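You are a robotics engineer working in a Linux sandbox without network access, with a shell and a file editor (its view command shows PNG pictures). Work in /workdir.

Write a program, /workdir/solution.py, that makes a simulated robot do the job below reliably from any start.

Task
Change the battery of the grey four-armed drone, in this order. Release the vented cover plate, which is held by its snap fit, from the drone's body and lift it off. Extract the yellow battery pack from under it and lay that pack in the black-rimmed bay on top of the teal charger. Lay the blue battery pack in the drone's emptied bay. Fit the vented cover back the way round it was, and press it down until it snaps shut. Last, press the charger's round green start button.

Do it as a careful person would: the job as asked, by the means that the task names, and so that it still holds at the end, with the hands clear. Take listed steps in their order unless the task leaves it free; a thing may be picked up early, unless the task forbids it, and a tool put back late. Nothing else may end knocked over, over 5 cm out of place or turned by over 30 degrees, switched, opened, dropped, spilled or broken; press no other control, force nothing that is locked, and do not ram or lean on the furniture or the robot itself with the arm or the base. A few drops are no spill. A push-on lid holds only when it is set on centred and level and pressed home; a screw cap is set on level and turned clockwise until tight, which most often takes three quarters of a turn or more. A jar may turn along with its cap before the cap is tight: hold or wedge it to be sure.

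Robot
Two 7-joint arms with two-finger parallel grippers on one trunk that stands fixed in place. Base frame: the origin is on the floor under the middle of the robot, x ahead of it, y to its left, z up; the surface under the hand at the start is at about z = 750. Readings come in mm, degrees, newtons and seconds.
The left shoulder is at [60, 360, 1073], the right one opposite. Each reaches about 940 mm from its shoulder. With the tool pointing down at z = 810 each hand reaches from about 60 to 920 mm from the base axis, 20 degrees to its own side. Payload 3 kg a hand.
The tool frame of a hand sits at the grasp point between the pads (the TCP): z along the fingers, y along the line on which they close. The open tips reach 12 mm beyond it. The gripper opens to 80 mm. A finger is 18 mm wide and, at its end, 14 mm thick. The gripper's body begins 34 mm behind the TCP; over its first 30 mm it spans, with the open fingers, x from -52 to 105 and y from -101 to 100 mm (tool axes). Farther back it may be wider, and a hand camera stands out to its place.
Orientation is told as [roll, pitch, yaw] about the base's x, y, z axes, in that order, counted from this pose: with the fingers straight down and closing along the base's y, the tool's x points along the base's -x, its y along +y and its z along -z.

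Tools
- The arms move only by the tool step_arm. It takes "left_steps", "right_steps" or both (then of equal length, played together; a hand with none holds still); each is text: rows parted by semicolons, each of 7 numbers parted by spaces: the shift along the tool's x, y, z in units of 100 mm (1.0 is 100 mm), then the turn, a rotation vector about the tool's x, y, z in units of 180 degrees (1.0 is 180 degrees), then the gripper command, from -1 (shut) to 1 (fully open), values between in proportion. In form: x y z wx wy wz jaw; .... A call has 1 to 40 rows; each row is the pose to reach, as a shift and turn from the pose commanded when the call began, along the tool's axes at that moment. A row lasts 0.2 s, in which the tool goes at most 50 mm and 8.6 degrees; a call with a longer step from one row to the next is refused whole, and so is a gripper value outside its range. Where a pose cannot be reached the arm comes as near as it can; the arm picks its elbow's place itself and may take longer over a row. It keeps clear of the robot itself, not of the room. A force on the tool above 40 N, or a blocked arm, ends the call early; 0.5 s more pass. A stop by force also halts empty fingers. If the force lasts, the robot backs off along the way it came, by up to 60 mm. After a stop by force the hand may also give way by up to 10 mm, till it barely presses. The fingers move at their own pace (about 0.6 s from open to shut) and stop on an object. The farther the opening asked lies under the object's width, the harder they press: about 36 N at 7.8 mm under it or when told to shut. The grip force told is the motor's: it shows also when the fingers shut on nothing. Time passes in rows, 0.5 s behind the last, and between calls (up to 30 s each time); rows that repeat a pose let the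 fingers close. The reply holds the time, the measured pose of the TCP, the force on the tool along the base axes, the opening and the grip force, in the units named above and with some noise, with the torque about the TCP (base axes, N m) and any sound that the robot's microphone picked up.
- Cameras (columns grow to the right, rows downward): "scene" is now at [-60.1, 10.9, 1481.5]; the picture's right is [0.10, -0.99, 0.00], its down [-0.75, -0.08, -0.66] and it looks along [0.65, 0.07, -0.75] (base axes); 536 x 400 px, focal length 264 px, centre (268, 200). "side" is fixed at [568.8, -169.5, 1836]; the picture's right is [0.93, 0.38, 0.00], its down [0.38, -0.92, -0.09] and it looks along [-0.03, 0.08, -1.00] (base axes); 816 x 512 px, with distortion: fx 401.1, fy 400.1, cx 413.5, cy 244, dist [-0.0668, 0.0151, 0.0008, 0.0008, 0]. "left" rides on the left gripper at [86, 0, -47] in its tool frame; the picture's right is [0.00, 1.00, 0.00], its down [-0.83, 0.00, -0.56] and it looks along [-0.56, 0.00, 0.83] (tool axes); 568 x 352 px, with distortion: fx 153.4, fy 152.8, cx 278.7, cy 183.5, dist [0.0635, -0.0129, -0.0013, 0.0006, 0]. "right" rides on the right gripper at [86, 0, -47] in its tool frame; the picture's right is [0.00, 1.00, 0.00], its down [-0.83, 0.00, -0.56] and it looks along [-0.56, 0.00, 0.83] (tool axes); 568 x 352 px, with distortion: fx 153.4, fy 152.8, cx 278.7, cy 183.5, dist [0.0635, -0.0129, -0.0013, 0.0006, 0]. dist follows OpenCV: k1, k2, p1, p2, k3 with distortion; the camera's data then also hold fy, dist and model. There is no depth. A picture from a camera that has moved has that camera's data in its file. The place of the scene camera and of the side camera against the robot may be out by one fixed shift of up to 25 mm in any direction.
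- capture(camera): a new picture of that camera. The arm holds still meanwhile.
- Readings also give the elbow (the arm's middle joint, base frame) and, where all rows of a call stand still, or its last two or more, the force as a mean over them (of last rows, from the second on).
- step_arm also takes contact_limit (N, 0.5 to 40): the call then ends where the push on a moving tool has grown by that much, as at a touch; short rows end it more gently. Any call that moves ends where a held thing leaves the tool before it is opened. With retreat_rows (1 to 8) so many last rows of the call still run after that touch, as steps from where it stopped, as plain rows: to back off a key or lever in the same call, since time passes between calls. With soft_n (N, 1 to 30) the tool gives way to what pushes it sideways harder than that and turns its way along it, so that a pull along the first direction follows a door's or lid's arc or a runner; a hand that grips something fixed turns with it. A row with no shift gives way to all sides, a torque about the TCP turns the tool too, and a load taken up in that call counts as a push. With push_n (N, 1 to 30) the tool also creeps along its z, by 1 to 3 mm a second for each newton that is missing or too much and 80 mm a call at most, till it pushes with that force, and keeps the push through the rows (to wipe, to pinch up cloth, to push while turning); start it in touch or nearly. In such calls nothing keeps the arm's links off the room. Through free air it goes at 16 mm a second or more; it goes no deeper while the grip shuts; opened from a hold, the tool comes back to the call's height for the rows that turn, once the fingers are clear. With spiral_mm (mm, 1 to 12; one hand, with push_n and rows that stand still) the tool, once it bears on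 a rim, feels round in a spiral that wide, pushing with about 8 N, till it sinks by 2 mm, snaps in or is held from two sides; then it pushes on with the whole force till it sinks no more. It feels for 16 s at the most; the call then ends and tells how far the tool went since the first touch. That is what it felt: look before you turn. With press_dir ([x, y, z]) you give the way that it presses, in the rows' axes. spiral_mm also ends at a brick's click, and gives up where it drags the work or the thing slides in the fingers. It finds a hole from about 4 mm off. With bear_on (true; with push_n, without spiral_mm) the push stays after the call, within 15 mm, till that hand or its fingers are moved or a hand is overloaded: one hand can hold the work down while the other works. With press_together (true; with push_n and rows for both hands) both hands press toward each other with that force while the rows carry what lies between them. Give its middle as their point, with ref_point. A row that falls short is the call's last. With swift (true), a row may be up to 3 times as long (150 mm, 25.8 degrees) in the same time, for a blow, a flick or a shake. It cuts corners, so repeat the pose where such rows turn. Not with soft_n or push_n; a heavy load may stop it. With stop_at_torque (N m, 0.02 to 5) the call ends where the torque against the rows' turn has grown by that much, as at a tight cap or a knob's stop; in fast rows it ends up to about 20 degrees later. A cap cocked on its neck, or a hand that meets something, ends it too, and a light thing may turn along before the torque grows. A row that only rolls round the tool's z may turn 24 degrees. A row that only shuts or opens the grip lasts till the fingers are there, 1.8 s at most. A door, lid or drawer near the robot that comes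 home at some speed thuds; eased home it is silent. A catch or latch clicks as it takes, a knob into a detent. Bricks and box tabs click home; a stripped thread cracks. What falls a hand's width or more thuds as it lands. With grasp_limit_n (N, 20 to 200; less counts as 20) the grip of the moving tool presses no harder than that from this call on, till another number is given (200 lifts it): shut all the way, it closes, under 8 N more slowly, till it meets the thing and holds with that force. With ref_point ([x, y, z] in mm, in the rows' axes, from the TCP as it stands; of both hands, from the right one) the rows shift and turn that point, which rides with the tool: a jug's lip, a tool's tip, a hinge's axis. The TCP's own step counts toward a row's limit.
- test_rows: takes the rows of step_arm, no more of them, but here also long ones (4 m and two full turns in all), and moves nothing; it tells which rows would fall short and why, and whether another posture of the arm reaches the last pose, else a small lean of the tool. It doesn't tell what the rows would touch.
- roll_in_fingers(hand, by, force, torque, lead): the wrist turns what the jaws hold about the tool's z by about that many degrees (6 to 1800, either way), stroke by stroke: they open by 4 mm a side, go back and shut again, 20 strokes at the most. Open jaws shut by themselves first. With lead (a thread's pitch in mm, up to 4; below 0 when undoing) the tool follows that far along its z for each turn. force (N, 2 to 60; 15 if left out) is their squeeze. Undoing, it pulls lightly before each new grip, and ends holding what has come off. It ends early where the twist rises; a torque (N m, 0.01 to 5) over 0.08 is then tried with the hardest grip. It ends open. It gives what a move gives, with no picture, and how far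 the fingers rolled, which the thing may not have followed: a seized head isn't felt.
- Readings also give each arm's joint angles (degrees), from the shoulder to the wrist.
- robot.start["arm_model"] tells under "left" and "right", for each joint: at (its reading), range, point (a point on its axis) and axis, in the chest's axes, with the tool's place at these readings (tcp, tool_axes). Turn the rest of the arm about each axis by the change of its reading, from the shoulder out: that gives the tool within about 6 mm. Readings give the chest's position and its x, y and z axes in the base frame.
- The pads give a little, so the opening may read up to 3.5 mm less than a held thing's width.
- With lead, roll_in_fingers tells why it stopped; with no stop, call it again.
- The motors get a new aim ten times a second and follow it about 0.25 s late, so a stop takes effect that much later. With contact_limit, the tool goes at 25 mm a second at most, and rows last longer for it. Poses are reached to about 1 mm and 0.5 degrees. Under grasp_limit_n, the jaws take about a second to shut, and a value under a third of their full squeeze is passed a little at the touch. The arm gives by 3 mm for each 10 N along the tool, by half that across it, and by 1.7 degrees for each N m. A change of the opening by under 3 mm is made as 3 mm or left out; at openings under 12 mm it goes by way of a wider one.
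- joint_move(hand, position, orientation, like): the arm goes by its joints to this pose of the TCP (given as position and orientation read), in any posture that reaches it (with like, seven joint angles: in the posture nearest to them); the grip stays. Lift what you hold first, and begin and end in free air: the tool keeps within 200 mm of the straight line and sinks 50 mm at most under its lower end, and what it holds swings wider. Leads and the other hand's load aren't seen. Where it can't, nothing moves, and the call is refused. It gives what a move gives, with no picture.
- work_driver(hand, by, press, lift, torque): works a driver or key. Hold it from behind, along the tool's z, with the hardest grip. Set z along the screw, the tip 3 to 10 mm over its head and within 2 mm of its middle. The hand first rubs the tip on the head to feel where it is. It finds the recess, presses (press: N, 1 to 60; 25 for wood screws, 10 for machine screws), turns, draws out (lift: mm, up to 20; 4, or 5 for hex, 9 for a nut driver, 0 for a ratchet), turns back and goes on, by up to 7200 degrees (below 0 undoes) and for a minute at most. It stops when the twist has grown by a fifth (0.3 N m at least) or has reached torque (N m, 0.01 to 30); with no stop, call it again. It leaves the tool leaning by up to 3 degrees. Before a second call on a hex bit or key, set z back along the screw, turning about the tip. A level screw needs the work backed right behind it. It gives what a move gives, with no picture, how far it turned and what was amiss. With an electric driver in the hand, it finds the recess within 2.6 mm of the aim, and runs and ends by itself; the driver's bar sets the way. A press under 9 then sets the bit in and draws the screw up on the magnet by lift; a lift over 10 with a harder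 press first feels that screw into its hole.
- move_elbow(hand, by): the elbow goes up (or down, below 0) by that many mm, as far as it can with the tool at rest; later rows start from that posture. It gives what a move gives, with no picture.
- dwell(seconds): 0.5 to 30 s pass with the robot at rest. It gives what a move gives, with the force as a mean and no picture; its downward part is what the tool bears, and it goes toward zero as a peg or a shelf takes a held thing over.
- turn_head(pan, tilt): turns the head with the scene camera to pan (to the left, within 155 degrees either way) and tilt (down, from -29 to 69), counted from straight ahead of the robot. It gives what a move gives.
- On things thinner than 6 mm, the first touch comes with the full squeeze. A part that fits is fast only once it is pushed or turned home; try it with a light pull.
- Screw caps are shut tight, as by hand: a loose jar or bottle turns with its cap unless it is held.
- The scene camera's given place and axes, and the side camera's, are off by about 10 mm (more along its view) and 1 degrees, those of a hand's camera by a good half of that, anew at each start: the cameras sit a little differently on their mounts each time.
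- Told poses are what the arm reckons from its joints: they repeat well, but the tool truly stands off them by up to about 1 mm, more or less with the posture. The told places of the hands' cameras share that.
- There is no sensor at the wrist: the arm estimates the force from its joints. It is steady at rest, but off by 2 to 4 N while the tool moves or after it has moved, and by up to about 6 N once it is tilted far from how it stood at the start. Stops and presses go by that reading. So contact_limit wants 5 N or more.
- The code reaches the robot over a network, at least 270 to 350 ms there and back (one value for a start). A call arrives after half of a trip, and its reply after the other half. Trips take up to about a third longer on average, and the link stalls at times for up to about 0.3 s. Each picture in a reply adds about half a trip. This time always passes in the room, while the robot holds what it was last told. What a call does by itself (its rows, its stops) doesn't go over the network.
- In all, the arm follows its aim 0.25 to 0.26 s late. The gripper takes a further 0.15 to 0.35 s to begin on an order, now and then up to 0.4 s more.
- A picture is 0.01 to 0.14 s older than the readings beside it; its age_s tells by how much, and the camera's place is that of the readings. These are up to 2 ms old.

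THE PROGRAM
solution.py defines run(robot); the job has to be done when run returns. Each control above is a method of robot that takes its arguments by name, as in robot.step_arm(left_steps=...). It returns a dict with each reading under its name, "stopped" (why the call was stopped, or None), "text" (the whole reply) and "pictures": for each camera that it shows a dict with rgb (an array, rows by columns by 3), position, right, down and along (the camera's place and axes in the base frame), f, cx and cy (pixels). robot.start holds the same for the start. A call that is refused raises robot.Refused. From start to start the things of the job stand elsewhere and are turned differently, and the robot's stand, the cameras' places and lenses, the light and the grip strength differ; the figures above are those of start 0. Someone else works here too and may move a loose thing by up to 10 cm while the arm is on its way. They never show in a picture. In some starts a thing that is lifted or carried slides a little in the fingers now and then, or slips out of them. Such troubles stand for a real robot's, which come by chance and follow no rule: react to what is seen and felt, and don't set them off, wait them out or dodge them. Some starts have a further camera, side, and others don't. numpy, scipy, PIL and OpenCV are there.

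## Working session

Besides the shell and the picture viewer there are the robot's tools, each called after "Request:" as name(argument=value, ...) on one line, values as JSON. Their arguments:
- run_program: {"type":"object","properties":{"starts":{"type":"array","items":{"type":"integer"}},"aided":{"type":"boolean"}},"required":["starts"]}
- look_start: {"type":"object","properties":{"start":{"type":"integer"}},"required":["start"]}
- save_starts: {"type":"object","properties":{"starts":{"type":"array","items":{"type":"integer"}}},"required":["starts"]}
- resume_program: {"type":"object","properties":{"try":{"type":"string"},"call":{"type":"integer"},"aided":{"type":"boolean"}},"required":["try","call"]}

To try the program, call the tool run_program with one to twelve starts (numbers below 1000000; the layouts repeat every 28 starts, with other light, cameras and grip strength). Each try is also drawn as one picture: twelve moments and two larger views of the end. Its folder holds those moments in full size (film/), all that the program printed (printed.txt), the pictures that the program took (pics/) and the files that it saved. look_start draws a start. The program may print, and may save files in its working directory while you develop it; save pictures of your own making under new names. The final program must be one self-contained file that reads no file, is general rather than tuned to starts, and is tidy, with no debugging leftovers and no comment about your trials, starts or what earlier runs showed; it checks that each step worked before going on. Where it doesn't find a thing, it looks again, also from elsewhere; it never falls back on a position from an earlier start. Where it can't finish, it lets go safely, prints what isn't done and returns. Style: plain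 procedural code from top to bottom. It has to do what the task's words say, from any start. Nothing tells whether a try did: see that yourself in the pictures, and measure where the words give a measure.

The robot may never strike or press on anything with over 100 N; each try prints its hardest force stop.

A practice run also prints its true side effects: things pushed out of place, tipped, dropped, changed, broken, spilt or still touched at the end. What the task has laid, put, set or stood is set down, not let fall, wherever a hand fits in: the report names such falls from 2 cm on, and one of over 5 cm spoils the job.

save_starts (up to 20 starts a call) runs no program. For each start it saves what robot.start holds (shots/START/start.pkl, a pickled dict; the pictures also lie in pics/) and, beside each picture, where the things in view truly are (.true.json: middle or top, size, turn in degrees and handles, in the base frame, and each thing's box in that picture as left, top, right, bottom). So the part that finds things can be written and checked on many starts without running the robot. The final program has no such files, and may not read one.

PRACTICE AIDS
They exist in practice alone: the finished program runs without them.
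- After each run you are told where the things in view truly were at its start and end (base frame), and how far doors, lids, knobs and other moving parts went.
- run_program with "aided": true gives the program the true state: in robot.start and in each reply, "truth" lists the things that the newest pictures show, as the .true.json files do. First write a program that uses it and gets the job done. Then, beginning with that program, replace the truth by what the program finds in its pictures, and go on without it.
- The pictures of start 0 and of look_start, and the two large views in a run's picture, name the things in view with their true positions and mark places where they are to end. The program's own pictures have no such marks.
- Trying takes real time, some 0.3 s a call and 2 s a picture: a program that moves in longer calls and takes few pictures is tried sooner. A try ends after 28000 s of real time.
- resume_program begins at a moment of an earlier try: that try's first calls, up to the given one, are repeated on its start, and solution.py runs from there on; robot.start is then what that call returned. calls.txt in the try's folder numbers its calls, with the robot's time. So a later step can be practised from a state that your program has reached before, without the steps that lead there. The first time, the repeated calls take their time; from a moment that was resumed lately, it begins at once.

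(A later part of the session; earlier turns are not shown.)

```bash
cd /workdir/dev; cat p0.py p1.py p2.py
```

```text
"""Changes the drone's battery: cover off, yellow pack into the charger, blue pack in, cover on, start button.

Poses are 4 x 4 matrices in mm. A hand's pose is the identity with its fingers straight down; its camera then
sits on its -x side. Things are found by matching the edges of their shapes in the pictures.
"""
import re
from contextlib import suppress
from itertools import product

import cv2
import numpy as np
from scipy.interpolate import CubicSpline
from scipy.optimize import least_squares
from scipy.spatial.transform import Rotation

TABLE = 750.0
CLEAR = TABLE + 82
UP = np.array([0.0, 0.0, 1.0])
DOWN = np.diag([-1.0, 1.0, -1.0])
SHOULDER = {"left": np.array([60.0, 360.0]), "right": np.array([60.0, -360.0])}
state = {}


class Setback(Exception):
    """Something didn't work out; the step may be tried again."""


# ---------------------------------------------------------------- geometry

def turn(degrees):
    return Rotation.from_rotvec(degrees, degrees=True).as_matrix()


def pose(position, yaw=0.0, pitch=0.0):
    T = np.eye(4)
    T[:3, :3] = turn([0, 0, yaw]) @ turn([0, pitch, 0])
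    T[:3, 3] = position
    return T


def shifted(T, x):
    """T after a shift x[:3] and a turn x[3:6] (degrees) in its own axes."""
    step = np.eye(4)
    step[:3, :3], step[:3, 3] = turn(x[3:6]), x[:3]
    return T @ step


def raised(T, mm):
    return pose(UP * mm) @ T


def at_height(T, z):
    return raised(T, z - T[2, 3])


def seen_from(A, B):
    return np.linalg.inv(A) @ B


def yaw_of(T):
    return np.degrees(np.arctan2(T[1, 0] - T[0, 1], T[0, 0] + T[1, 1]))


def tilt_of(T):
    return np.degrees(np.arccos(min(T[2, 2], 1.0)))


def levelled(T):
    return pose(T[:3, 3], yaw_of(T))


def near(A, B, mm, degrees):
    change = seen_from(A, B)
    return np.linalg.norm(change[:3, 3]) < mm and np.degrees(Rotation.from_matrix(change[:3, :3]).magnitude()) < degrees


# ---------------------------------------------------------------- shapes
# The drone and its cover share a frame: the origin on the cover's top over the middle of the bay, x toward the
# narrow end. The charger's origin is the middle of its bay's floor, a pack's the middle of its label; x points to +.

GREY, TEAL, GOLD, GREEN = (1, 1, 1), (0.2, 1, 1), (1, 0.6, -0.1), (0.2, 1, -0.4)
SLOTS = [
    (-42.5, -16.6, 7.2), (-43.2, -10.4, 7.2), (-44.0, -4.1, 7.3), (-44.7, 2.3, 7.3), (-45.0, 8.7, 6.9), (-44.8, 15.2, 6.0),
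    (-44.2, 21.7, 4.6), (-21.1, -30.1, 7.1), (-21.7, -24.1, 7.1), (-22.5, -18.1, 7.1), (-23.4, -11.9, 7.1), (-24.0, -5.8, 7.1),
    (-24.6, 0.5, 7.1), (-25.4, 6.8, 7.1), (-26.3, 13.2, 7.1), (-27.0, 19.7, 7.1), (-27.7, 26.3, 7.1), (-28.4, 32.9, 7.1),
    (-2.4, -24.8, 7.0), (-3.3, -18.9, 7.0), (-3.9, -12.8, 7.0), (-4.7, -6.7, 7.0), (-5.5, -0.6, 7.0), (-6.2, 5.7, 7.0),
    (-7.0, 12.1, 7.0), (-7.7, 18.4, 7.0), (-8.5, 24.9, 7.0), (15.9, -25.3, 5.1), (15.5, -19.7, 6.9), (14.8, -13.8, 6.9),
    (14.3, -7.8, 6.9), (13.6, -1.8, 6.9), (12.8, 4.2, 6.9), (12.0, 10.4, 6.9), (11.4, 16.6, 6.9), (10.7, 23.0, 6.9),
    (33.8, -20.5, 6.8), (33.1, -14.6, 6.8), (32.5, -8.7, 6.8), (31.8, -2.6, 6.8), (31.0, 3.5, 6.8), (30.3, 9.7, 6.8),
    (29.6, 16.0, 6.8), (49.4, -21.3, 4.0), (49.6, -15.5, 5.3), (49.5, -9.6, 5.7), (49.0, -3.6, 6.0), (48.5, 2.4, 6.3),
    (48.1, 8.6, 6.4), (47.5, 14.8, 6.4),
]
RIM = [
    (63.0, 0.0), (61.0, 22.0), (57.1, 30.1), (47.0, 33.6), (22.0, 31.9), (0.0, 35.1), (-18.1, 41.6), (-36.0, 47.9),
    (-46.5, 43.4), (-60.7, 27.4), (-65.2, 0.0), (-60.6, -31.0), (-47.2, -47.9), (-32.0, -54.9), (-14.9, -47.6),
    (3.4, -38.6), (25.0, -33.5), (50.0, -32.7), (60.3, -28.3), (63.4, -18.0),
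]
CUPS = [(63.7, 128.5, -19.8), (76.0, -125.6, -19.9), (-110.7, 118.1, 6.8), (-98.8, -132.1, 6.4)]
ROOTS = [(40, 38, -27), (41, -38, -27), (-50, 45, -14), (-47, -52, -14)]
BUTTON = (76.0, -66.0, 5.0)


def edges(line, z, colour=GREY, spacing=3.0):
    """Edge points along a polyline: place, direction to its left, and the change of colour that way."""
    line = np.array(line, float)
    run = np.r_[0, np.cumsum(np.linalg.norm(np.diff(line, axis=0), axis=1))]
    count = max(1, round(run[-1] / spacing))
    at = (np.arange(count) + 0.5) * run[-1] / count
    back, here, ahead = (np.stack([np.interp(at + d, run, c) for c in line.T], 1) for d in (-0.1, 0, 0.1))
    along = (ahead - back) / np.linalg.norm(ahead - back, axis=1)[:, None]
    colour = np.tile(np.array(colour) / np.linalg.norm(colour), (count, 1))
    return np.c_[here, np.full(count, z), -along[:, 1], along[:, 0], np.zeros(count), colour]


def box(x0, x1, y0, y1):
    return [(x0, y0), (x1, y0), (x1, y1), (x0, y1), (x0, y0)]


def ring(x, y, radius):
    angles = np.radians(np.arange(0, 361, 5))
    return np.c_[x + radius * np.cos(angles), y + radius * np.sin(angles)]


def loop(points, inset=0.0):
    """A smooth closed line through the points, moved to its left by inset."""
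    points = np.array(points + points[:1], float)
    run = np.r_[0, np.cumsum(np.linalg.norm(np.diff(points, axis=0), axis=1))]
    curve, at = CubicSpline(run, points, bc_type="periodic"), np.linspace(0, run[-1], 400)
    along = curve(at, 1) / np.linalg.norm(curve(at, 1), axis=1)[:, None]
    return curve(at) + inset * along[:, ::-1] * [-1, 1]


def slot_edges(x, y, half):
    lines = [[(1.5 - half, 1.15), (half - 1.5, 1.15)], [(half, 0.3), (half, -0.3)]]
    return np.vstack([edges(side * np.array(line) @ turn([0, 0, 3.45])[:2, :2] + (x, y), 0, spacing=4) for line in lines for side in (1, -1)])


def arm_edges(root, cup):
    along = np.subtract(cup, root)[:2]
    along = along / np.linalg.norm(along)
    ends, aside = np.array([root[:2], cup[:2] - 20 * along]), 6 * along[::-1] * (1, -1)
    return np.vstack([edges(ends + aside, root[2], spacing=6), edges(ends[::-1] - aside, root[2], spacing=6)])


def pack_edges(wrap, stripe, half):
    ends = [edges([(26.6, -2), (26.6, 12)], 0, wrap, 1), edges([(-26.6, 12), (-26.6, -2)], 0, wrap, 1),
            edges([(-26.6, -4), (-26.6, -10)], 0, GREY, 1), edges([(26.6, -10), (26.6, -4)], 0, GREY, 1)]
    sides = [edges([(25, half), (-25, half)], 0, wrap, 2), edges([(-25, -half), (25, -half)], 0, wrap, 3),
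             edges([(25, -3.2), (-25, -3.2)], 0, stripe, 2), edges([(-25, -10.7), (25, -10.7)], 0, stripe, 3)]
    return np.vstack(ends + sides)


VENTS = np.vstack([slot_edges(*slot) for slot in SLOTS])
BRIM = edges(loop(RIM, -2), -15, spacing=4)
RINGS = np.vstack([edges(line, z, spacing=5) for x, y, z in CUPS for line in (ring(x, y, 16.2), ring(x, y, 14.4)[::-1])])
CLOSED = np.vstack([VENTS, RINGS])
DRONE = np.vstack([BRIM, *map(arm_edges, ROOTS, CUPS), *(edges(ring(x, y, 17), z, spacing=8) for x, y, z in CUPS)])
TUB = np.vstack([
    edges(loop(RIM, -0.9), -17, spacing=4), edges(loop(RIM, 0.9)[::-1], -17, spacing=4),
    edges(box(-39.7, 39.7, -17.7, 17.7), -23.7), edges(box(-37, 37, -15, 15)[::-1], -23.7), RINGS,
])
DISPLAY = edges(box(-41, 41, -55, -30)[::-1], 1, TEAL)
CASE = np.vstack([DISPLAY, edges(box(-49, 99, -90, 28), 0, (-0.3, 1, 1), 6)])
PANEL = np.vstack([
    DISPLAY, edges(ring(*BUTTON[:2], 8), BUTTON[2], GREEN), edges([(-49, -20), (-49, -90), (99, -90), (99, 20)], 0, TEAL, 6),
    *(edges(box(x - 3.2, x + 3.2, -6.3, 6.3), 0.3, GOLD, 2) for x in (-28, 28)),
])
LABELS = {"yellow pack": pack_edges((1, 0.8, 0), (0, 0.2, 1), 12.4), "blue pack": pack_edges((0, 0.3, 1), (1, 0.8, 0.3), 13.1)}
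HUES = {"yellow pack": ((0.5, 0.5, -1), 0.28), "blue pack": ((-1, 0, 1), 0.07)}


# ---------------------------------------------------------------- pictures

def view_of(picture):
    axes = np.array([picture["right"], picture["down"], picture["along"]], float).T
    told = pose(picture["position"])
    told[:3, :3] = Rotation.from_matrix(axes).as_matrix()
    dist = picture.get("dist")
    return {"told": told, "mount": np.zeros(6), "image": cv2.GaussianBlur(picture["rgb"].astype(np.float32), (0, 0), 0.6),
            "f": np.array([picture["f"], picture.get("fy") or picture["f"]]), "centre": np.array([picture["cx"], picture["cy"]]),
            "dist": np.zeros(5) if dist is None else np.array(dist, float)}


def camera_pose(view):
    return shifted(view["told"], view["mount"])


def project(view, T, points):
    M = seen_from(camera_pose(view), T)
    p = points @ M[:3, :3].T + M[:3, 3]
    depth = np.maximum(p[..., 2], np.hypot(p[..., 0], p[..., 1]) / 2.4 + 1e-6)
    x, y = p[..., 0] / depth, p[..., 1] / depth
    k1, k2, p1, p2, k3 = view["dist"]
    r2 = x * x + y * y
    g = 1 + r2 * (k1 + r2 * (k2 + r2 * k3))
    bent = np.stack([x * g + 2 * p1 * x * y + p2 * (r2 + 2 * x * x), y * g + p1 * (r2 + 2 * y * y) + 2 * p2 * x * y], -1)
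    return np.where((depth > p[..., 2])[..., None], -99, bent * view["f"] + view["centre"])


def sample(view, pixels):
    x, y = pixels[..., 0].astype(np.float32), pixels[..., 1].astype(np.float32)
    height, width = view["image"].shape[:2]
    inside = (x > 2) & (x < width - 3) & (y > 2) & (y < height - 3)
    return cv2.remap(view["image"], x, y, cv2.INTER_CUBIC, borderMode=cv2.BORDER_REPLICATE), inside


def plane_image(view, T, half, cell):
    """The picture laid on the x-y plane of T: columns follow x, rows follow y."""
    x, y = np.meshgrid(*(np.arange(-n, n + 1) * cell for n in np.round(np.ones(2) * half / cell)))
    return sample(view, project(view, T, np.stack([x, y, 0 * x], -1)))


def search(model, view, T, reach, yaws, scales=(1.0,), cell=1.0):
    """The best distinct matches of the model within reach of T in its plane, each as (score, pose)."""
    level = model[:, 2].mean()
    T, places = T @ pose(UP * level), model[:, :3] - UP * level
    eye = seen_from(T, camera_pose(view))[:3, 3]
    lean = np.hypot(*eye[:2]) / abs(eye[2])
    radius = int(max(scales) * (np.hypot(places[:, 0], places[:, 1]) + abs(places[:, 2]) * lean).max() * 1.1 / cell) + 3
    image, inside = plane_image(view, T, np.add(reach, radius * cell), cell)
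    image = cv2.GaussianBlur(image, (0, 0), 0.7)
    slopes = [cv2.Sobel(image, -1, dx, 1 - dx) / 8 for dx in (1, 0)]
    size = np.sqrt(sum((g * g).sum(2) for g in slopes)) + 1.0 + 0.02 * image.max(2)
    slopes = [cv2.GaussianBlur(g * (inside / size)[..., None], (0, 0), 0.6) for g in slopes]
    matches = []
    for scale in scales:
        for yaw in yaws:
            points, normals = places @ turn([0, 0, yaw]).T * scale, model[:, 3:6] @ turn([0, 0, yaw]).T
            flat = eye[:2] + (points[:, :2] - eye[:2]) * eye[2] / (eye[2] - points[:, 2:])
            col, row = np.clip(np.round(flat / cell).astype(int) + radius, 0, 2 * radius).T
            score = 0
            for axis in (0, 1):
                stencil = np.zeros((2 * radius + 1, 2 * radius + 1, 3), np.float32)
                np.add.at(stencil, (row, col), normals[:, axis, None] * model[:, 6:] / len(model))
                score = score + cv2.matchTemplate(slopes[axis], stencil, cv2.TM_CCORR)
            for _ in range(2):
                _, value, _, spot = cv2.minMaxLoc(score)
                cv2.circle(score, spot, 4, -1, -1)
                place = np.r_[(np.array(spot) - np.array(score.shape[::-1]) // 2) * cell, 0]
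                matches.append((value, T @ pose(eye + (place - eye) / scale - UP * level, yaw)))
    best = []
    for value, found in sorted(matches, key=lambda match: -match[0]):
        spots = project(view, found, model[::9, :3])
        if len(best) < 3 and all(np.linalg.norm(spots - other, axis=1).mean() > 4 for _, _, other in best):
            best.append((value, found, spots))
    return [match[:2] for match in best]


def measure(model, view, T, reach):
    """For each model point the nearest clear edge of its kind: pixel, direction across it, and whether one was found."""
    at = project(view, T, model[:, :3])
    along = project(view, T, model[:, :3] + 0.5 * np.cross(model[:, 3:6], UP)) - at
    along /= np.linalg.norm(along, axis=1)[:, None] + 1e-9
    step = project(view, T, model[:, :3] + 0.5 * model[:, 3:6]) - at
    across = along[:, ::-1] * [1, -1]
    across *= np.sign((across * step).sum(1))[:, None]
    limit = np.clip(2 * reach * (across * step).sum(1), 1.5, 14)[:, None]
    offsets = np.arange(-30, 31) * 0.5
    strip = at[:, None] + offsets[:, None] * across[:, None]
    profile = sum(sample(view, strip + side * along[:, None])[0] for side in (-1, 0, 1)) / 3
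    slope = np.gradient(profile, 0.5, axis=1)
    strength = (slope * model[:, None, 6:]).sum(2)
    peak = (strength >= np.roll(strength, 1, 1)) & (strength > np.roll(strength, -1, 1)) & (abs(offsets) <= limit)
    peak &= (strength > 0.6 * np.linalg.norm(slope, axis=2)) & (strength > 2 + 0.02 * profile.max(2))
    merit = np.sqrt(np.where(peak, strength, 0)) * np.exp(-((offsets / limit) ** 2))
    k, n = np.clip(merit.argmax(1), 1, len(offsets) - 2), np.arange(len(model))
    a, b, c = strength[n, k - 1], strength[n, k], strength[n, k + 1]
    offset = offsets[k] + 0.25 * np.clip((a - c) / np.minimum(a - 2 * b + c, -1e-6), -1, 1)
    found = (merit.max(1) > 0) & sample(view, at[None])[1][0]
    return at + offset[:, None] * across, across, found


def misses(model, view, T, seen, bloom):
    pixels, across, found = seen
    return (((project(view, T, model[:, :3]) - pixels) * across).sum(1) - bloom)[found]


def fit(model, view, T, slack):
    """Refines the pose T on the edges in the view, as (share of edges that agree, pose).

    slack tells how far each of its six values may be off; the seventh unknown is how much bright areas bloom."""
    x = np.zeros(7)
    for reach in (3, 2, 1, 1):
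        seen = measure(model, view, shifted(T, x), reach)

        def errors(x):
            miss = misses(model, view, shifted(T, x), seen, x[6]) / (0.3 + 0.2 * reach)
            return np.r_[0.5 * np.sign(miss) * np.sqrt(np.log1p(miss**2)), x / [*slack, 0.5]]

        x = least_squares(errors, x, method="lm", max_nfev=150).x
    T = shifted(T, x)
    return (abs(misses(model, view, T, measure(model, view, T, 1), x[6])) < 0.8).sum() / len(model), T


def find(model, view, T, slack, reach, yaws=(0,), scales=(1.0,), cell=1.0):
    return max((fit(model, view, found, slack) for _, found in search(model, view, T, reach, yaws, scales, cell)), key=lambda f: f[0])


def calibrate(model, views, poses, height):
    """The camera's true seat on its hand, the model's pose and the miss left, from views fitted one by one."""
    seen = [measure(model, view, T, 1.5) for view, T in zip(views, poses)]

    def errors(x):
        T = shifted(poses[0], x)
        miss = [misses(model, {**view, "mount": x[7:]}, T, s, x[6]) for view, s in zip(views, seen)]
        return np.r_[*miss, np.degrees(T[:2, 2]) / 0.2, (T[2, 3] - height) / 5, x[6], x[7:] / [8, 8, 15, 0.6, 0.6, 0.6]]

    x = least_squares(errors, np.r_[np.zeros(7), views[0]["mount"]], method="lm").x
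    result = least_squares(errors, x, loss="cauchy", f_scale=0.5)
    return result.x[7:], shifted(poses[0], result.x), np.median(abs(result.fun))


def has_hue(name, view, T):
    """Whether the pack's colour shows on its label; glare may wash out most of it."""
    hue, least = HUES[name]
    image, _ = plane_image(view, T, (26, 13), 1)
    return np.percentile(image @ hue / (image.max(2) + 30), 90) > least


def teal_spot(view, T, reach):
    """Middle of the largest teal patch within reach of T in its plane, and how teal it is."""
    image, inside = plane_image(view, T, reach, 4)
    image = np.maximum(image, 0) * inside[..., None]
    teal = (image[..., 1:].min(2) - image[..., 0]) / (image.max(2) + 30)
    _, value, _, spot = cv2.minMaxLoc(cv2.blur(np.clip(teal, 0, 0.25), (31, 31)))
    return value, T @ pose([*(np.array(spot) - np.array(teal.shape[::-1]) // 2) * 4, 0])


def look(camera):
    view = view_of(state["robot"].capture(camera=camera)["pictures"][camera])
    return {**view, "mount": state["mount"][camera]}


# ---------------------------------------------------------------- arms

def hand_pose(hand):
    T = pose(state["reading"][hand + "_position"])
    T[:3, :3] = Rotation.from_euler("xyz", state["reading"][hand + "_orientation"], degrees=True).as_matrix()
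    return T


def bearing_of(hand, T):
    dx, dy = T[:2, 3] - SHOULDER[hand]
    return np.degrees(np.arctan2(dy, dx))


def wrist_twist(hand, T):
    """How far the wrist is turned from the middle of its range at this pose."""
    return (yaw_of(T) - bearing_of(hand, T) - (55 if hand == "right" else -55) + 180) % 360 - 180


def wrist_yaw(hand, T):
    return wrist_twist(hand, T) + bearing_of(hand, T) + (55 if hand == "right" else -55)


def rows_through(hand, goals, step):
    here = last = hand_pose(hand)
    to_tool = DOWN @ here[:3, :3].T
    rows = []
    for goal in goals:
        ends = []
        for T in (last, goal):
            yaw = wrist_yaw(hand, T)
            ends.append(np.r_[T[:3, 3], yaw, Rotation.from_matrix(turn([0, 0, -yaw]) @ T[:3, :3]).as_rotvec(degrees=True)])
        change = ends[1] - ends[0]
        count = int(max(np.linalg.norm(change[:3]) / step, np.linalg.norm(change[3:]) / 7.5)) + 1
        for x in np.linspace(ends[0], ends[1], count + 1)[1:]:
            spin = Rotation.from_matrix(to_tool @ turn([0, 0, x[3]]) @ turn(x[4:]) @ DOWN).as_rotvec()
            rows.append([*to_tool @ (x[:3] - here[:3, 3]) / 100, *spin / np.pi])
        last = goal
    return rows


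def steps_of(hand, rows):
    jaw = state["jaw"][hand] / 40 - 1
    return {hand + "_steps": "; ".join(" ".join("%.5f" % value for value in [*row, jaw]) for row in rows[:40])}


def take_reply(hand, reply):
    """Keeps the readings and what the sounds tell, and notices a load that has left a hand."""
    state["reading"] = reply
    for sound in re.findall("pop|snap|click", str(reply.get("heard"))):
        if sound == "click":
            state["clicked"] = True
        else:
            state["latched"] = sound == "snap"
    for side, (name, grasped) in list(state["load"].items()):
        if reply[side + "_opening"] < 12:
            del state["load"][side]
            state["known"][name] = at_height(levelled(hand_pose(side) @ grasped), state["table"] + 20)
            if side == hand:
                raise Setback(f"the {name} slipped out of the fingers")


def play(hand, rows, **options):
    take_reply(hand, state["robot"].step_arm(**steps_of(hand, rows), **options))
    return state["reading"]["stopped"]


def opening(hand):
    return state["reading"][hand + "_opening"]


def jaws(hand, width):
    if width > 0:
        state["load"].pop(hand, None)
    state["jaw"][hand] = width
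    play(hand, [[0] * 6] * 4)
    return opening(hand)


def move(hand, *goals, step=40, **options):
    """Moves through the goals. With a contact_limit it tells whether a touch ended the move."""
    for goal in goals:
        for _ in range(4):
            rows = rows_through(hand, [goal], step)
            stopped = play(hand, rows, **options)
            if stopped and "left the tool" in stopped:
                play(hand, [[0] * 6] * 4)
            elif stopped and "contact_limit" in options:
                return True
            elif stopped:
                raise Setback(f"the {hand} arm was stopped: {stopped}")
            elif len(rows) <= 40:
                break
        if not near(hand_pose(hand), goal, 8, 4):
            raise Setback(f"the {hand} arm can't reach that far")
    return False


def settle(hand, goal):
    """Moves to the goal and takes up what is left of the way."""
    move(hand, goal, step=20)
    if not near(hand_pose(hand), goal, 0.5, 0.3):
        move(hand, goal)


def rise(hand, z=CLEAR):
    if hand_pose(hand)[2, 3] < z - 3:
        move(hand, at_height(hand_pose(hand), z), step=15)


def outward(hand, T):
    """The level direction from the shoulder to T, and the distance."""
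    out = np.r_[T[:2, 3] - SHOULDER[hand], 0]
    return out / np.linalg.norm(out), np.linalg.norm(out)


def drawn_in(hand, goal):
    """The goal, brought nearer to the shoulder if it would stretch the arm."""
    out, reach = outward(hand, goal)
    return pose(out * min(0, 775 - reach)) @ goal


def leaned(hand, goal):
    """The goal, leaned outward if it is so near the shoulder that the arm would meet the trunk."""
    out, reach = outward(hand, goal)
    lean = np.clip((300 - reach) / 9, 0, 15)
    T = raised(goal, lean / 6)
    T[:3, :3] = turn(np.cross(UP, out) * lean) @ goal[:3, :3]
    return T


def cramped(hand, goal):
    """Whether the goal is so near the shoulder that it takes the posture with the wrist turned over."""
    return outward(hand, goal)[1] < 280


def in_reach(hand, goal):
    return "every row is in reach" in state["robot"].test_rows(**steps_of(hand, rows_through(hand, [goal], 45)))["text"]


def turned_over(hand):
    return abs(state["reading"][hand + "_joint angles"][4]) > 110


def posture_suits(hand, goal):
    joints = state["reading"][hand + "_joint angles"]
    return turned_over(hand) == cramped(hand, goal) and abs(joints[2]) < 158 and -205 < joints[6] < 115


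def swing(hand, goal):
    """Goes by the joints, in the posture that suits the goal if that can be had; tells whether it got there."""
    bearing = bearing_of(hand, goal)
    roll = (bearing - wrist_yaw(hand, goal)) * (1 if hand == "right" else -1)
    wrist = (-155, -20, (roll + 380) % 360 - 225) if cramped(hand, goal) else (0, 25, roll)
    like = [float(angle) for angle in (bearing, 12, 0, 152, *wrist[:2], np.clip(wrist[2], -200, 110))]
    angles = Rotation.from_matrix(goal[:3, :3]).as_euler("xyz", degrees=True)
    for options in ({"like": like}, {}):
        with suppress(state["robot"].Refused):
            take_reply(hand, state["robot"].joint_move(hand=hand, position=goal[:3, 3].tolist(), orientation=angles.tolist(), **options))
            return near(hand_pose(hand), goal, 8, 4)
    return False


def travel(hand, goal):
    """Goes to the goal over the top of the things on the table."""
    rise(hand)
    over = at_height(goal, max(goal[2, 3], CLEAR))
    straight = in_reach(hand, over)
    if not (straight and posture_suits(hand, goal)):
        if in_reach(hand, at_height(hand_pose(hand), CLEAR + 25)):
            rise(hand, CLEAR + 25)
        if not swing(hand, at_height(goal, max(goal[2, 3], CLEAR + 25))) and not straight:
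            raise Setback(f"the {hand} arm finds no way there")
    if not near(hand_pose(hand), over, 3, 2):
        move(hand, over, step=30 if hand in state["load"] else 45)
    if goal[2, 3] < CLEAR - 3:
        move(hand, goal, step=15)


def reached(hand, goal):
    """Travels to the goal and tells whether the arm got there; only a lost load counts as a setback."""
    laden = hand in state["load"]
    try:
        travel(hand, goal)
    except Setback:
        if laden and hand not in state["load"]:
            raise
        return False
    return True
```

```bash
cd /workdir/dev; cat p3.py
```

```text
# ---------------------------------------------------------------- finding things

FLAT = [5, 5, 1, 0.2, 0.2, 3]
FREE = [8, 8, 8, 12, 12, 8]
ANY_YAW = range(0, 360, 6)
REST = {"left": pose([420, 430, TABLE + 250]), "right": pose([440, -260, TABLE + 190], 0, 18)}
LOOKOUTS = {
    "left": [pose([430, y, TABLE + 190], -40, 18) for y in (380, 150)],
    "right": [pose([x, y, TABLE + 190], *angles) for x, y, *angles in ((440, -260, 0, 18), (470, -500, 10, -5), (440, 20, 40, 18))],
}


def spot(name, view):
    """A rough pose of the thing from a picture of the whole table, or None."""
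    if name == "charger":
        score, T = teal_spot(view, pose([650, -100, TABLE + 30]), (350, 550))
        return T @ pose([0, 0, 0], -90) @ pose([-25, 31, 0]) if score > 0.1 else None
    if name in LABELS:
        matches = search(LABELS[name], view, pose([400, -100, TABLE + 20]), (250, 430), range(0, 360, 10), cell=2)
        return next((T for score, T in matches if score > 0.5 and has_hue(name, view, T)), None)
    shape, z = (BRIM, TABLE + 25) if name == "cover" else (DRONE, TABLE + 54)
    score, T = search(shape, view, pose([420, 100, z]), (200, 380), range(0, 360, 5), cell=3 if name == "cover" else 4)[0]
    return T if score > 0.4 else None


def guesses(name, hand):
    """Where to look for a thing: where it was last seen, then wherever the head or the hand sights it."""
    if name in state["known"]:
        yield state["known"][name]
    T = spot(name, look("scene"))
    if T is not None:
        yield T
    for lookout in LOOKOUTS[hand]:
        if not reached(hand, lookout):
            continue
        for camera in (hand, "scene"):
            T = spot(name, look(camera))
            if T is not None:
                yield T


def recognise_flat(fine, coarse, least, view, guess):
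    agree, T = find(fine, view, guess, FLAT, 12, (-3, 0, 3))
    if agree < least:
        rough = search(coarse, view, guess, 130, ANY_YAW, cell=2)[0][1]
        agree, T = find(fine, view, rough, FLAT, 10, (-4, -2, 0, 2, 4))
    return agree / least, T


def in_drone(pack):
    return np.hypot(*seen_from(state["known"]["drone"], pack)[:2, 3]) < 20


def recognise_pack(name, view, guess):
    """The label tells its distance poorly, so a level pack is put at the nearest height at which it can rest."""
    label, agree, T = LABELS[name], 0, guess
    for start, *scope in ((guess, 10, (-6, 0, 6)), (levelled(guess), 120, range(0, 360, 8)),
                          (levelled(guess), 120, range(0, 360, 8), np.geomspace(0.7, 1.5, 8))):
        if agree < 0.75:
            share, found = find(label, view, start, FREE, *scope)
            if share > agree and has_hue(name, view, found):
                agree, T = share, found
    z = min(state["table"] + np.array([23 if in_drone(T) else 20, 50]), key=lambda z: abs(T[2, 3] - z))
    if abs(T[2, 3] - z) < 15 and tilt_of(T) < 10:
        eye = camera_pose(view)[:3, 3]
        place = eye + (T[:3, 3] - eye) * (z - eye[2]) / (T[2, 3] - eye[2])
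        T = fit(label, view, pose(place, yaw_of(T)), [5, 5, 0.05, 0.05, 0.05, 3])[1]
    return agree / 0.68, T


def recognise_cover(view, guess):
    agree, T = find(VENTS, view, guess, FREE, 12, (-3, 0, 3), np.geomspace(0.88, 1.06, 7))
    for roll, pitch in ((0, 0), (0, -18), (0, 18), (-18, 0), (18, 0)):
        if agree < 0.75:
            leaning = shifted(levelled(guess), [0, 0, 0, roll, pitch, 0])
            for _, rough in search(np.vstack([BRIM, VENTS[::4]]), view, leaning, 110, range(0, 360, 8), np.geomspace(0.7, 1.3, 6), 2)[:1]:
                found = find(VENTS, view, rough, FREE, 14, (-6, -3, 0, 3, 6), np.geomspace(0.9, 1.1, 7))
                agree, T = max((agree, T), found, key=lambda f: f[0])
    return agree / 0.6, T


def recognise(name, view, guess):
    """The thing's pose in a close view, and how sure that is: from 1 on it can be trusted."""
    if name in LABELS:
        return recognise_pack(name, view, guess)
    if name == "cover":
        return recognise_cover(view, guess)
    if name == "charger":
        return recognise_flat(PANEL, CASE, 0.45, view, guess)
    return recognise_flat(TUB, DRONE, 0.5, view, guess)


def locate(name, hand, vantage):
    """Looks at a thing from vantage(its pose) till it is seen well from there; returns its pose and that view."""
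    for guess in guesses(name, hand):
        doubts = 0
        for _ in range(6):
            aside = pose([(0, 0, 0), (25, 0, 10), (-20, 25, 0)][doubts])
            if not reached(hand, leaned(hand, drawn_in(hand, vantage(guess) @ aside))):
                break
            view = look(hand)
            sure, T = recognise(name, view, guess)
            if sure >= 1 and near(T, guess, 25, 12):
                state["known"][name] = T
                return T, view
            doubts += int(sure < 1)
            if sure < 0.5 or doubts > 2:
                break
            guess = T if sure > 0.75 else guess
    raise Setback(f"the {name} is nowhere to be seen")


# ---------------------------------------------------------------- the drone and its cover

BRIM_GRIP = pose([28, -2, -5.4], 1.5)
CUP_GRIP = pose([64.5, 130.5, -28], 245, -20)
PARKED = pose([-222, -32, 8])
STUDIES = {
    "right": [(0, 0, 160), (0, 30, 130), (85, 0, 95), (170, 0, 95)],
    "left": [(0, 0, 160), (0, 30, 130), (-175, 0, 95), (-100, 0, 90)],
}


def aimed_at(T, yaw, pitch, distance):
    """The hand's pose whose camera looks at T's origin from that distance."""
    hand = pose([0, 0, 0], yaw, pitch)
    sight = np.array([-86, 0, 47]) + distance * np.array([np.sin(np.radians(22)), 0, -np.cos(np.radians(22))])
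    return pose(T[:3, 3] - hand[:3, :3] @ sight, yaw, pitch)


def study_drone(hand, guess):
    """Looks at the closed drone from several sides, which also tells how the camera sits on the hand."""
    views, poses, mount, T = [], [], np.zeros(6), guess
    for angles in STUDIES[hand]:
        travel(hand, aimed_at(T, *angles))
        view = {**look(hand), "mount": mount}
        if not views:
            T = search(DRONE, view, T, 130, range(0, 360, 4), (0.9, 1, 1.1), 3)[0][1]
        agree, seen = find(VENTS, view, T, [5, 5, 5, 2, 2, 3], 14, (-4, -2, 0, 2, 4), np.geomspace(0.88, 1.12, 9))
        if agree < 0.7:
            return None
        views.append(view)
        poses.append(fit(CLOSED, view, seen, [1] * 6)[1])
        mount, T, miss = calibrate(CLOSED, views, poses, TABLE + 54)
        if miss > 0.4:
            return None
    state["mount"][hand] = mount
    return levelled(T)


def beside(drone):
    """Where the right hand waits while the left one works over the drone."""
    return pose(drone[:3, 3] + [70, -320, 70], 100)


def find_drone():
    travel("left", REST["left"])
    for guess in guesses("drone", "right"):
        drone = study_drone("right", guess)
        if drone is not None:
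            break
    else:
        raise Setback("the drone is nowhere to be seen")
    state["known"]["drone"], state["table"] = drone, drone[2, 3] - 54
    travel("right", beside(drone))
    cover = study_drone("left", drone)
    if cover is None or not near(cover, drone, 4, 2):
        raise Setback("the two hands don't see the drone in the same place")
    state["known"]["cover"], state["link"] = cover, seen_from(drone, cover)


def over_cover(cover):
    return at_height(levelled(cover @ BRIM_GRIP), max(cover[2, 3] + 32, CLEAR))


def pinch_brim(grip):
    """Shuts the fingers on the cover's brim and tells the width they hold."""
    settle("left", grip @ pose([0, 0, 14]))
    move("left", grip, step=4, contact_limit=7)
    if not 55 < jaws("left", 0) < 76:
        raise Setback("the fingers missed the cover's brim")
    return opening("left")


def pull_cover(grip):
    """Eases the pinched cover upward, and tells whether it has popped and come clear of the body."""
    for _ in range(8):
        if state["latched"] and opening("left") > 67.8:
            play("left", [[0, 0, -0.014, 0, 0, 0]] * 2)
    if state["latched"] or opening("left") < 67.5:
        return False
    move("left", raised(grip, 11), step=3)
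    caught = move("left", hand_pose("left") @ pose([0, 5, 0]), step=1.5, contact_limit=7)
    return not caught and not state["latched"] and opening("left") > 66


def release_cover(cover):
    """The right hand holds the drone by one of its arms while the left one pulls the cover off.

    Too deep a grip pinches the body as well; too shallow a one slides up the dome, and the fingers close in."""
    cup, grip = state["known"]["drone"] @ CUP_GRIP, cover @ BRIM_GRIP
    jaws("right", 56)
    travel("right", cup @ pose([0, 0, 60]))
    try:
        for _ in range(6):
            if pinch_brim(grip) > 68.3:
                if state["jaw"]["right"] > 0:
                    move("right", cup, step=10, contact_limit=10)
                    if not 25 < jaws("right", 0) < 40:
                        raise Setback("the fingers missed the drone's arm")
                if pull_cover(grip):
                    state["load"]["left"] = ("cover", np.linalg.inv(BRIM_GRIP))
                    return
                move("left", raised(grip, 2), step=2, contact_limit=7)
            grip = raised(grip, 0.7 if opening("left") > 68.8 else -0.9)
            jaws("left", 80)
        raise Setback("the cover didn't come loose")
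    finally:
        if "left" not in state["load"]:
            jaws("left", 80)
        jaws("right", 56)
        move("right", hand_pose("right") @ pose([0, 0, 70]), beside(state["known"]["drone"]))


def grip_cover(cover):
    """Takes up the loose cover. Where the drone is in the fingers' way, it draws the cover clear of it instead."""
    for depth in (0.5, 2):
        jaws("left", 80)
        if 67 < pinch_brim(cover @ BRIM_GRIP @ pose([0, 0, -depth])) < 73:
            state["load"]["left"] = ("cover", seen_from(hand_pose("left"), cover))
            return
    drone = state["known"]["drone"]
    away = (cover - drone @ pose([30, 0, 0]))[:3, 3] * (1, 1, 0)
    if np.linalg.norm(away) < 190:
        shift = pose(away * 50 / np.linalg.norm(away))
        move("left", raised(hand_pose("left"), 4), shift @ raised(hand_pose("left"), 4), step=6, contact_limit=12)
        state["known"]["cover"] = shift @ cover
    raise Setback("the fingers got no firm hold on the cover")


def hold_cover():
    jaws("left", 80)
    cover, _ = locate("cover", "left", over_cover)
    if state["latched"]:
        cover = levelled(cover)
        state["known"]["drone"] = cover @ np.linalg.inv(state["link"])
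    if near(cover, state["known"]["drone"] @ state["link"], 8, 8):
        release_cover(cover)
    else:
        grip_cover(cover)


def take_cover_off():
    """Ends with the cover held low over the table, behind the drone."""
    if "left" not in state["load"]:
        hold_cover()
    parked = state["known"]["drone"] @ PARKED @ BRIM_GRIP
    if not near(hand_pose("left"), parked, 15, 8):
        rise("left")
        move("left", at_height(parked, CLEAR), parked, step=25)


def cover_in_hand():
    """The cover's pose in the hand, as seen now or else as last known; it may have pivoted between the pads."""
    view, hand, held = look("left"), hand_pose("left"), state["load"]["left"][1]
    for roll, pitch in sorted(product((0, 12, -12), (0, 7, -7, 14, -14, -22)), key=np.linalg.norm):
        guess = shifted(hand, [0, 0, 0, roll, pitch, 0]) @ held
        agree, cover = find(VENTS, view, guess, FREE, 12, (-3, 0, 3), np.geomspace(0.88, 1.06, 7))
        if agree > 0.7:
            state["load"]["left"] = ("cover", seen_from(hand, cover))
            break
    return state["load"]["left"][1]


def set_cover_on(seat):
    rise("left")
    move("left", raised(seat @ BRIM_GRIP, 34), step=25)
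    for _ in range(3):
        grip = seat @ np.linalg.inv(cover_in_hand())
        if near(hand_pose("left"), raised(grip, 12), 1.5, 1):
            break
        settle("left", raised(grip, 12))
    move("left", raised(grip, -2), step=2, contact_limit=6)
    jaws("left", 80)
    state["known"]["cover"] = seat


def fit_cover():
    if not state["latched"]:
        take_cover_off()
        drone, _ = locate("drone", "right", lambda T: T @ pose([-25, 0, 41], 180))
        travel("right", beside(drone))
        set_cover_on(drone @ state["link"])
    cover, _ = locate("cover", "left", over_cover)
    if not state["latched"] and not near(cover, state["known"]["drone"] @ state["link"], 4, 4):
        raise Setback("the cover doesn't lie square on the drone")
    jaws("left", 0)
    for force in (12, 22):
        settle("left", levelled(cover) @ pose([0, 0, 20]))
        move("left", levelled(cover) @ pose([0, 0, 2]), step=2, contact_limit=force)
        rise("left")
        if state["latched"]:
            return travel("left", REST["left"])
    raise Setback("the cover didn't snap shut")


# ---------------------------------------------------------------- the packs and the button

# Each pack's new place, the heights there of its seated label and of the bay's rim, and how far the fingers may open.
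HOMES = {"yellow pack": ("charger", 20, 8, 44), "blue pack": ("drone", -31, -24, 33)}


def pack_grip(pack):
    """With the camera over the pack's + end, unless the wrist can't turn that far."""
    grip = levelled(pack) @ pose([0, 0, 1.2], 180)
    return grip if abs(wrist_twist("right", grip)) < 135 else grip @ pose([0, 0, 0], 180)


def over_pack(pack):
    return at_height(pack_grip(pack), max(pack[2, 3] + 40, CLEAR))


def pick_pack(name, pack):
    grip = leaned("right", pack_grip(pack))
    move("right", raised(grip, 28), step=15)
    sure, seen = recognise(name, look("right"), pack)
    if sure < 1 or not near(seen, pack, 5, 5):
        raise Setback(f"the {name} isn't where it was a moment ago")
    grip = levelled(seen) @ seen_from(levelled(pack), grip)
    settle("right", raised(grip, 22))
    move("right", grip, step=6, contact_limit=7)
    if not 22 < jaws("right", 0) < 29:
        jaws("right", 40)
        raise Setback(f"the fingers missed the {name}")
    state["load"]["right"] = (name, seen_from(hand_pose("right"), seen))


def shift_pack_outward(name):
    """The wrist can only turn back with an empty hand, so the pack is set down where the usual posture reaches it."""
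    grip = hand_pose("right")
    bearing = np.clip(bearing_of("right", grip), 10, 45)
    there = pose([*SHOULDER["right"], 0], bearing) @ pose([345, 0, state["table"] + 20])
    goal = pose(there[:3, 3] - grip[:3, 3]) @ grip
    move("right", raised(grip, 12), raised(goal, 14), step=20)
    move("right", raised(goal, -1), step=3, contact_limit=6)
    state["known"][name] = levelled(hand_pose("right") @ state["load"]["right"][1])
    jaws("right", 46)


def fetch_pack(name):
    """Takes the pack up from wherever it lies, unless that is its place already; tells whether the hand has it."""
    while "right" not in state["load"]:
        jaws("right", 46)
        pack, _ = locate(name, "right", over_pack)
        place, seat, *_ = HOMES[name]
        if near(pack, state["known"][place] @ pose([0, 0, seat]), 7, 7):
            return False
        pick_pack(name, pack)
        if turned_over("right") and cramped("right", pack):
            shift_pack_outward(name)
    rise("right")
    return True


def pack_in_hand(view):
    """The pack's pose in the hand. Its distance from the camera is too unsure to tell a small lengthwise slide."""
    name, grasped = state["load"]["right"]
    hand = hand_pose("right")
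    agree, pack = find(LABELS[name], view, hand @ grasped, [5, 1, 5, 1, 10, 1], 14, (0,), np.geomspace(0.72, 1.08, 9))
    if agree < 0.5:
        return grasped
    held = seen_from(hand, pack)
    ray = held[:3, 3] - seen_from(hand, camera_pose(view))[:3, 3]
    if abs(grasped[0, 3] - held[0, 3]) < 4.5:
        held[:3, 3] += ray * (grasped[0, 3] - held[0, 3]) / ray[0]
    return held


def gate():
    """The free lane in front of the charger."""
    return at_height(state["known"]["charger"] @ pose([-40, -400, 0], 180), CLEAR)


def over_bay(place, T, reversed_pack):
    if place == "charger":
        return T @ (pose([10, -30, 75]) if reversed_pack else pose([-40, -30, 75], 180))
    return T @ (pose([25, 0, 41]) if reversed_pack else pose([-25, 0, 41], 180))


def lay_pack(name):
    """Lays the held pack into its bay, + to +."""
    place, seat, rim, spread = HOMES[name]
    reversed_pack = state["load"]["right"][1][0, 0] > 0
    bay, view = locate(place, "right", lambda T: over_bay(place, T, reversed_pack))
    entry = bay @ pose([0, 0, rim + 20])
    move("right", raised(entry @ np.linalg.inv(pack_in_hand(view)), 18), step=15)
    view = look("right")
    sure, seen = recognise(place, view, bay)
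    if sure >= 1 and not near(seen, bay, 4, 2):
        raise Setback(f"the {place} isn't where it was a moment ago")
    held = pack_in_hand(view)
    for x, y in ((0, 0), (2.5, 0), (-2.5, 0), (0, 2), (0, -2), (5, 0), (-5, 0), (7.5, 0), (-7.5, 0)):
        grip = entry @ pose([x, y, 0]) @ np.linalg.inv(held)
        settle("right", raised(grip, 7))
        move("right", raised(grip, seat - rim - 24), step=3, contact_limit=6)
        if hand_pose("right")[2, 3] < grip[2, 3] - 4.5:
            break
        move("right", raised(hand_pose("right"), 7), step=10)
    else:
        raise Setback(f"the {name} doesn't go into the bay")
    jaws("right", spread)
    state["known"][name] = bay @ pose([0, 0, seat])
    rise("right")
    bay, view = locate(place, "right", lambda T: over_bay(place, T, reversed_pack))
    sure, pack = recognise(name, view, bay @ pose([0, 0, seat]))
    if sure < 0.7 or not near(pack, bay @ pose([0, 0, seat]), 7, 7):
        raise Setback(f"the {name} doesn't lie in the bay")


def find_charger():
    travel("left", REST["left"])
    state["known"]["charger"] = next(guesses("charger", "right"), None)
    if state["known"]["charger"] is None:
        del state["known"]["charger"]
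        raise Setback("the charger is nowhere to be seen")


def yellow_to_charger():
    state["known"].setdefault("yellow pack", state["known"]["drone"] @ pose([0, 0, -4]))
    if fetch_pack("yellow pack"):
        if hand_pose("right")[0, 3] < gate()[0, 3] + 100:
            travel("right", gate())
        lay_pack("yellow pack")
    travel("right", raised(gate(), 20))


def blue_to_drone():
    if fetch_pack("blue pack"):
        drone = state["known"]["drone"]
        if not near(hand_pose("right"), drone, 130, 360):
            travel("right", at_height(pose(drone[:3, 3] + [0, -170, 0], 120), CLEAR))
        lay_pack("blue pack")


def press_start():
    jaws("right", 0)
    lane = state["known"]["charger"] @ pose([-20, -340, 120], 2)
    if hand_pose("right")[0, 3] < lane[0, 3] + 100:
        travel("right", lane)
    charger, _ = locate("charger", "right", lambda T: T @ pose([16, -66, 80], 2))
    button = levelled(charger) @ pose(BUTTON, 2)
    move("right", raised(button, 30), step=20)
    settle("right", raised(button, 16))
    state["clicked"], idle = False, state["reading"]["right_force"][2]
    for _ in range(11):
        play("right", [[0, 0, 0.005, 0, 0, 0], [0, 0, 0.01, 0, 0, 0]])
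        if state["clicked"] or state["reading"]["right_force"][2] > idle + 15:
            break
    move("right", raised(button, 30), charger @ pose([16, -66, 80], 2), step=20)
    if not state["clicked"]:
        raise Setback("the button didn't click")


def draw_back():
    travel("right", state["known"]["charger"] @ pose([-20, -340, 120], 2))


def let_go():
    """Sets down what the hands hold, if possible where it was taken up, and draws them back."""
    for hand in ("right", "left"):
        try:
            if hand in state["load"]:
                name, grasped = state["load"][hand]
                with suppress(Setback):
                    travel(hand, at_height(levelled(state["known"][name] @ np.linalg.inv(grasped)), CLEAR))
                move(hand, at_height(hand_pose(hand), state["table"] + 10), step=5, contact_limit=7)
            jaws(hand, min(80, opening(hand) + 12))
            rise(hand, CLEAR + 30)
        except (Setback, state["robot"].Refused) as why:
            print(f"The {hand} hand stays where it is: {why}.")


STEPS = [
    ("find the charger", find_charger),
    ("find the drone", find_drone),
    ("release the cover and lift it off", take_cover_off),
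    ("lay the yellow pack in the charger", yellow_to_charger),
    ("lay the blue pack in the drone", blue_to_drone),
    ("snap the cover back on", fit_cover),
    ("press the start button", press_start),
    ("draw the hand back", draw_back),
]


def work(steps):
    for number, (words, step) in enumerate(steps):
        for _ in range(8):
            try:
                step()
                break
            except (Setback, state["robot"].Refused) as why:
                print(f"Trying to {words}: {why}.")
        else:
            let_go()
            print("Not done: " + "; ".join(words for words, _ in steps[number:]) + ".")
            return
    print("The battery is changed and the charger started.")


def run(robot):
    state.update(robot=robot, reading=robot.start, jaw={"left": 80, "right": 80}, load={}, known={}, table=TABLE, latched=True,
                 mount={camera: np.zeros(6) for camera in ("left", "right", "scene")})
    work(STEPS)
```

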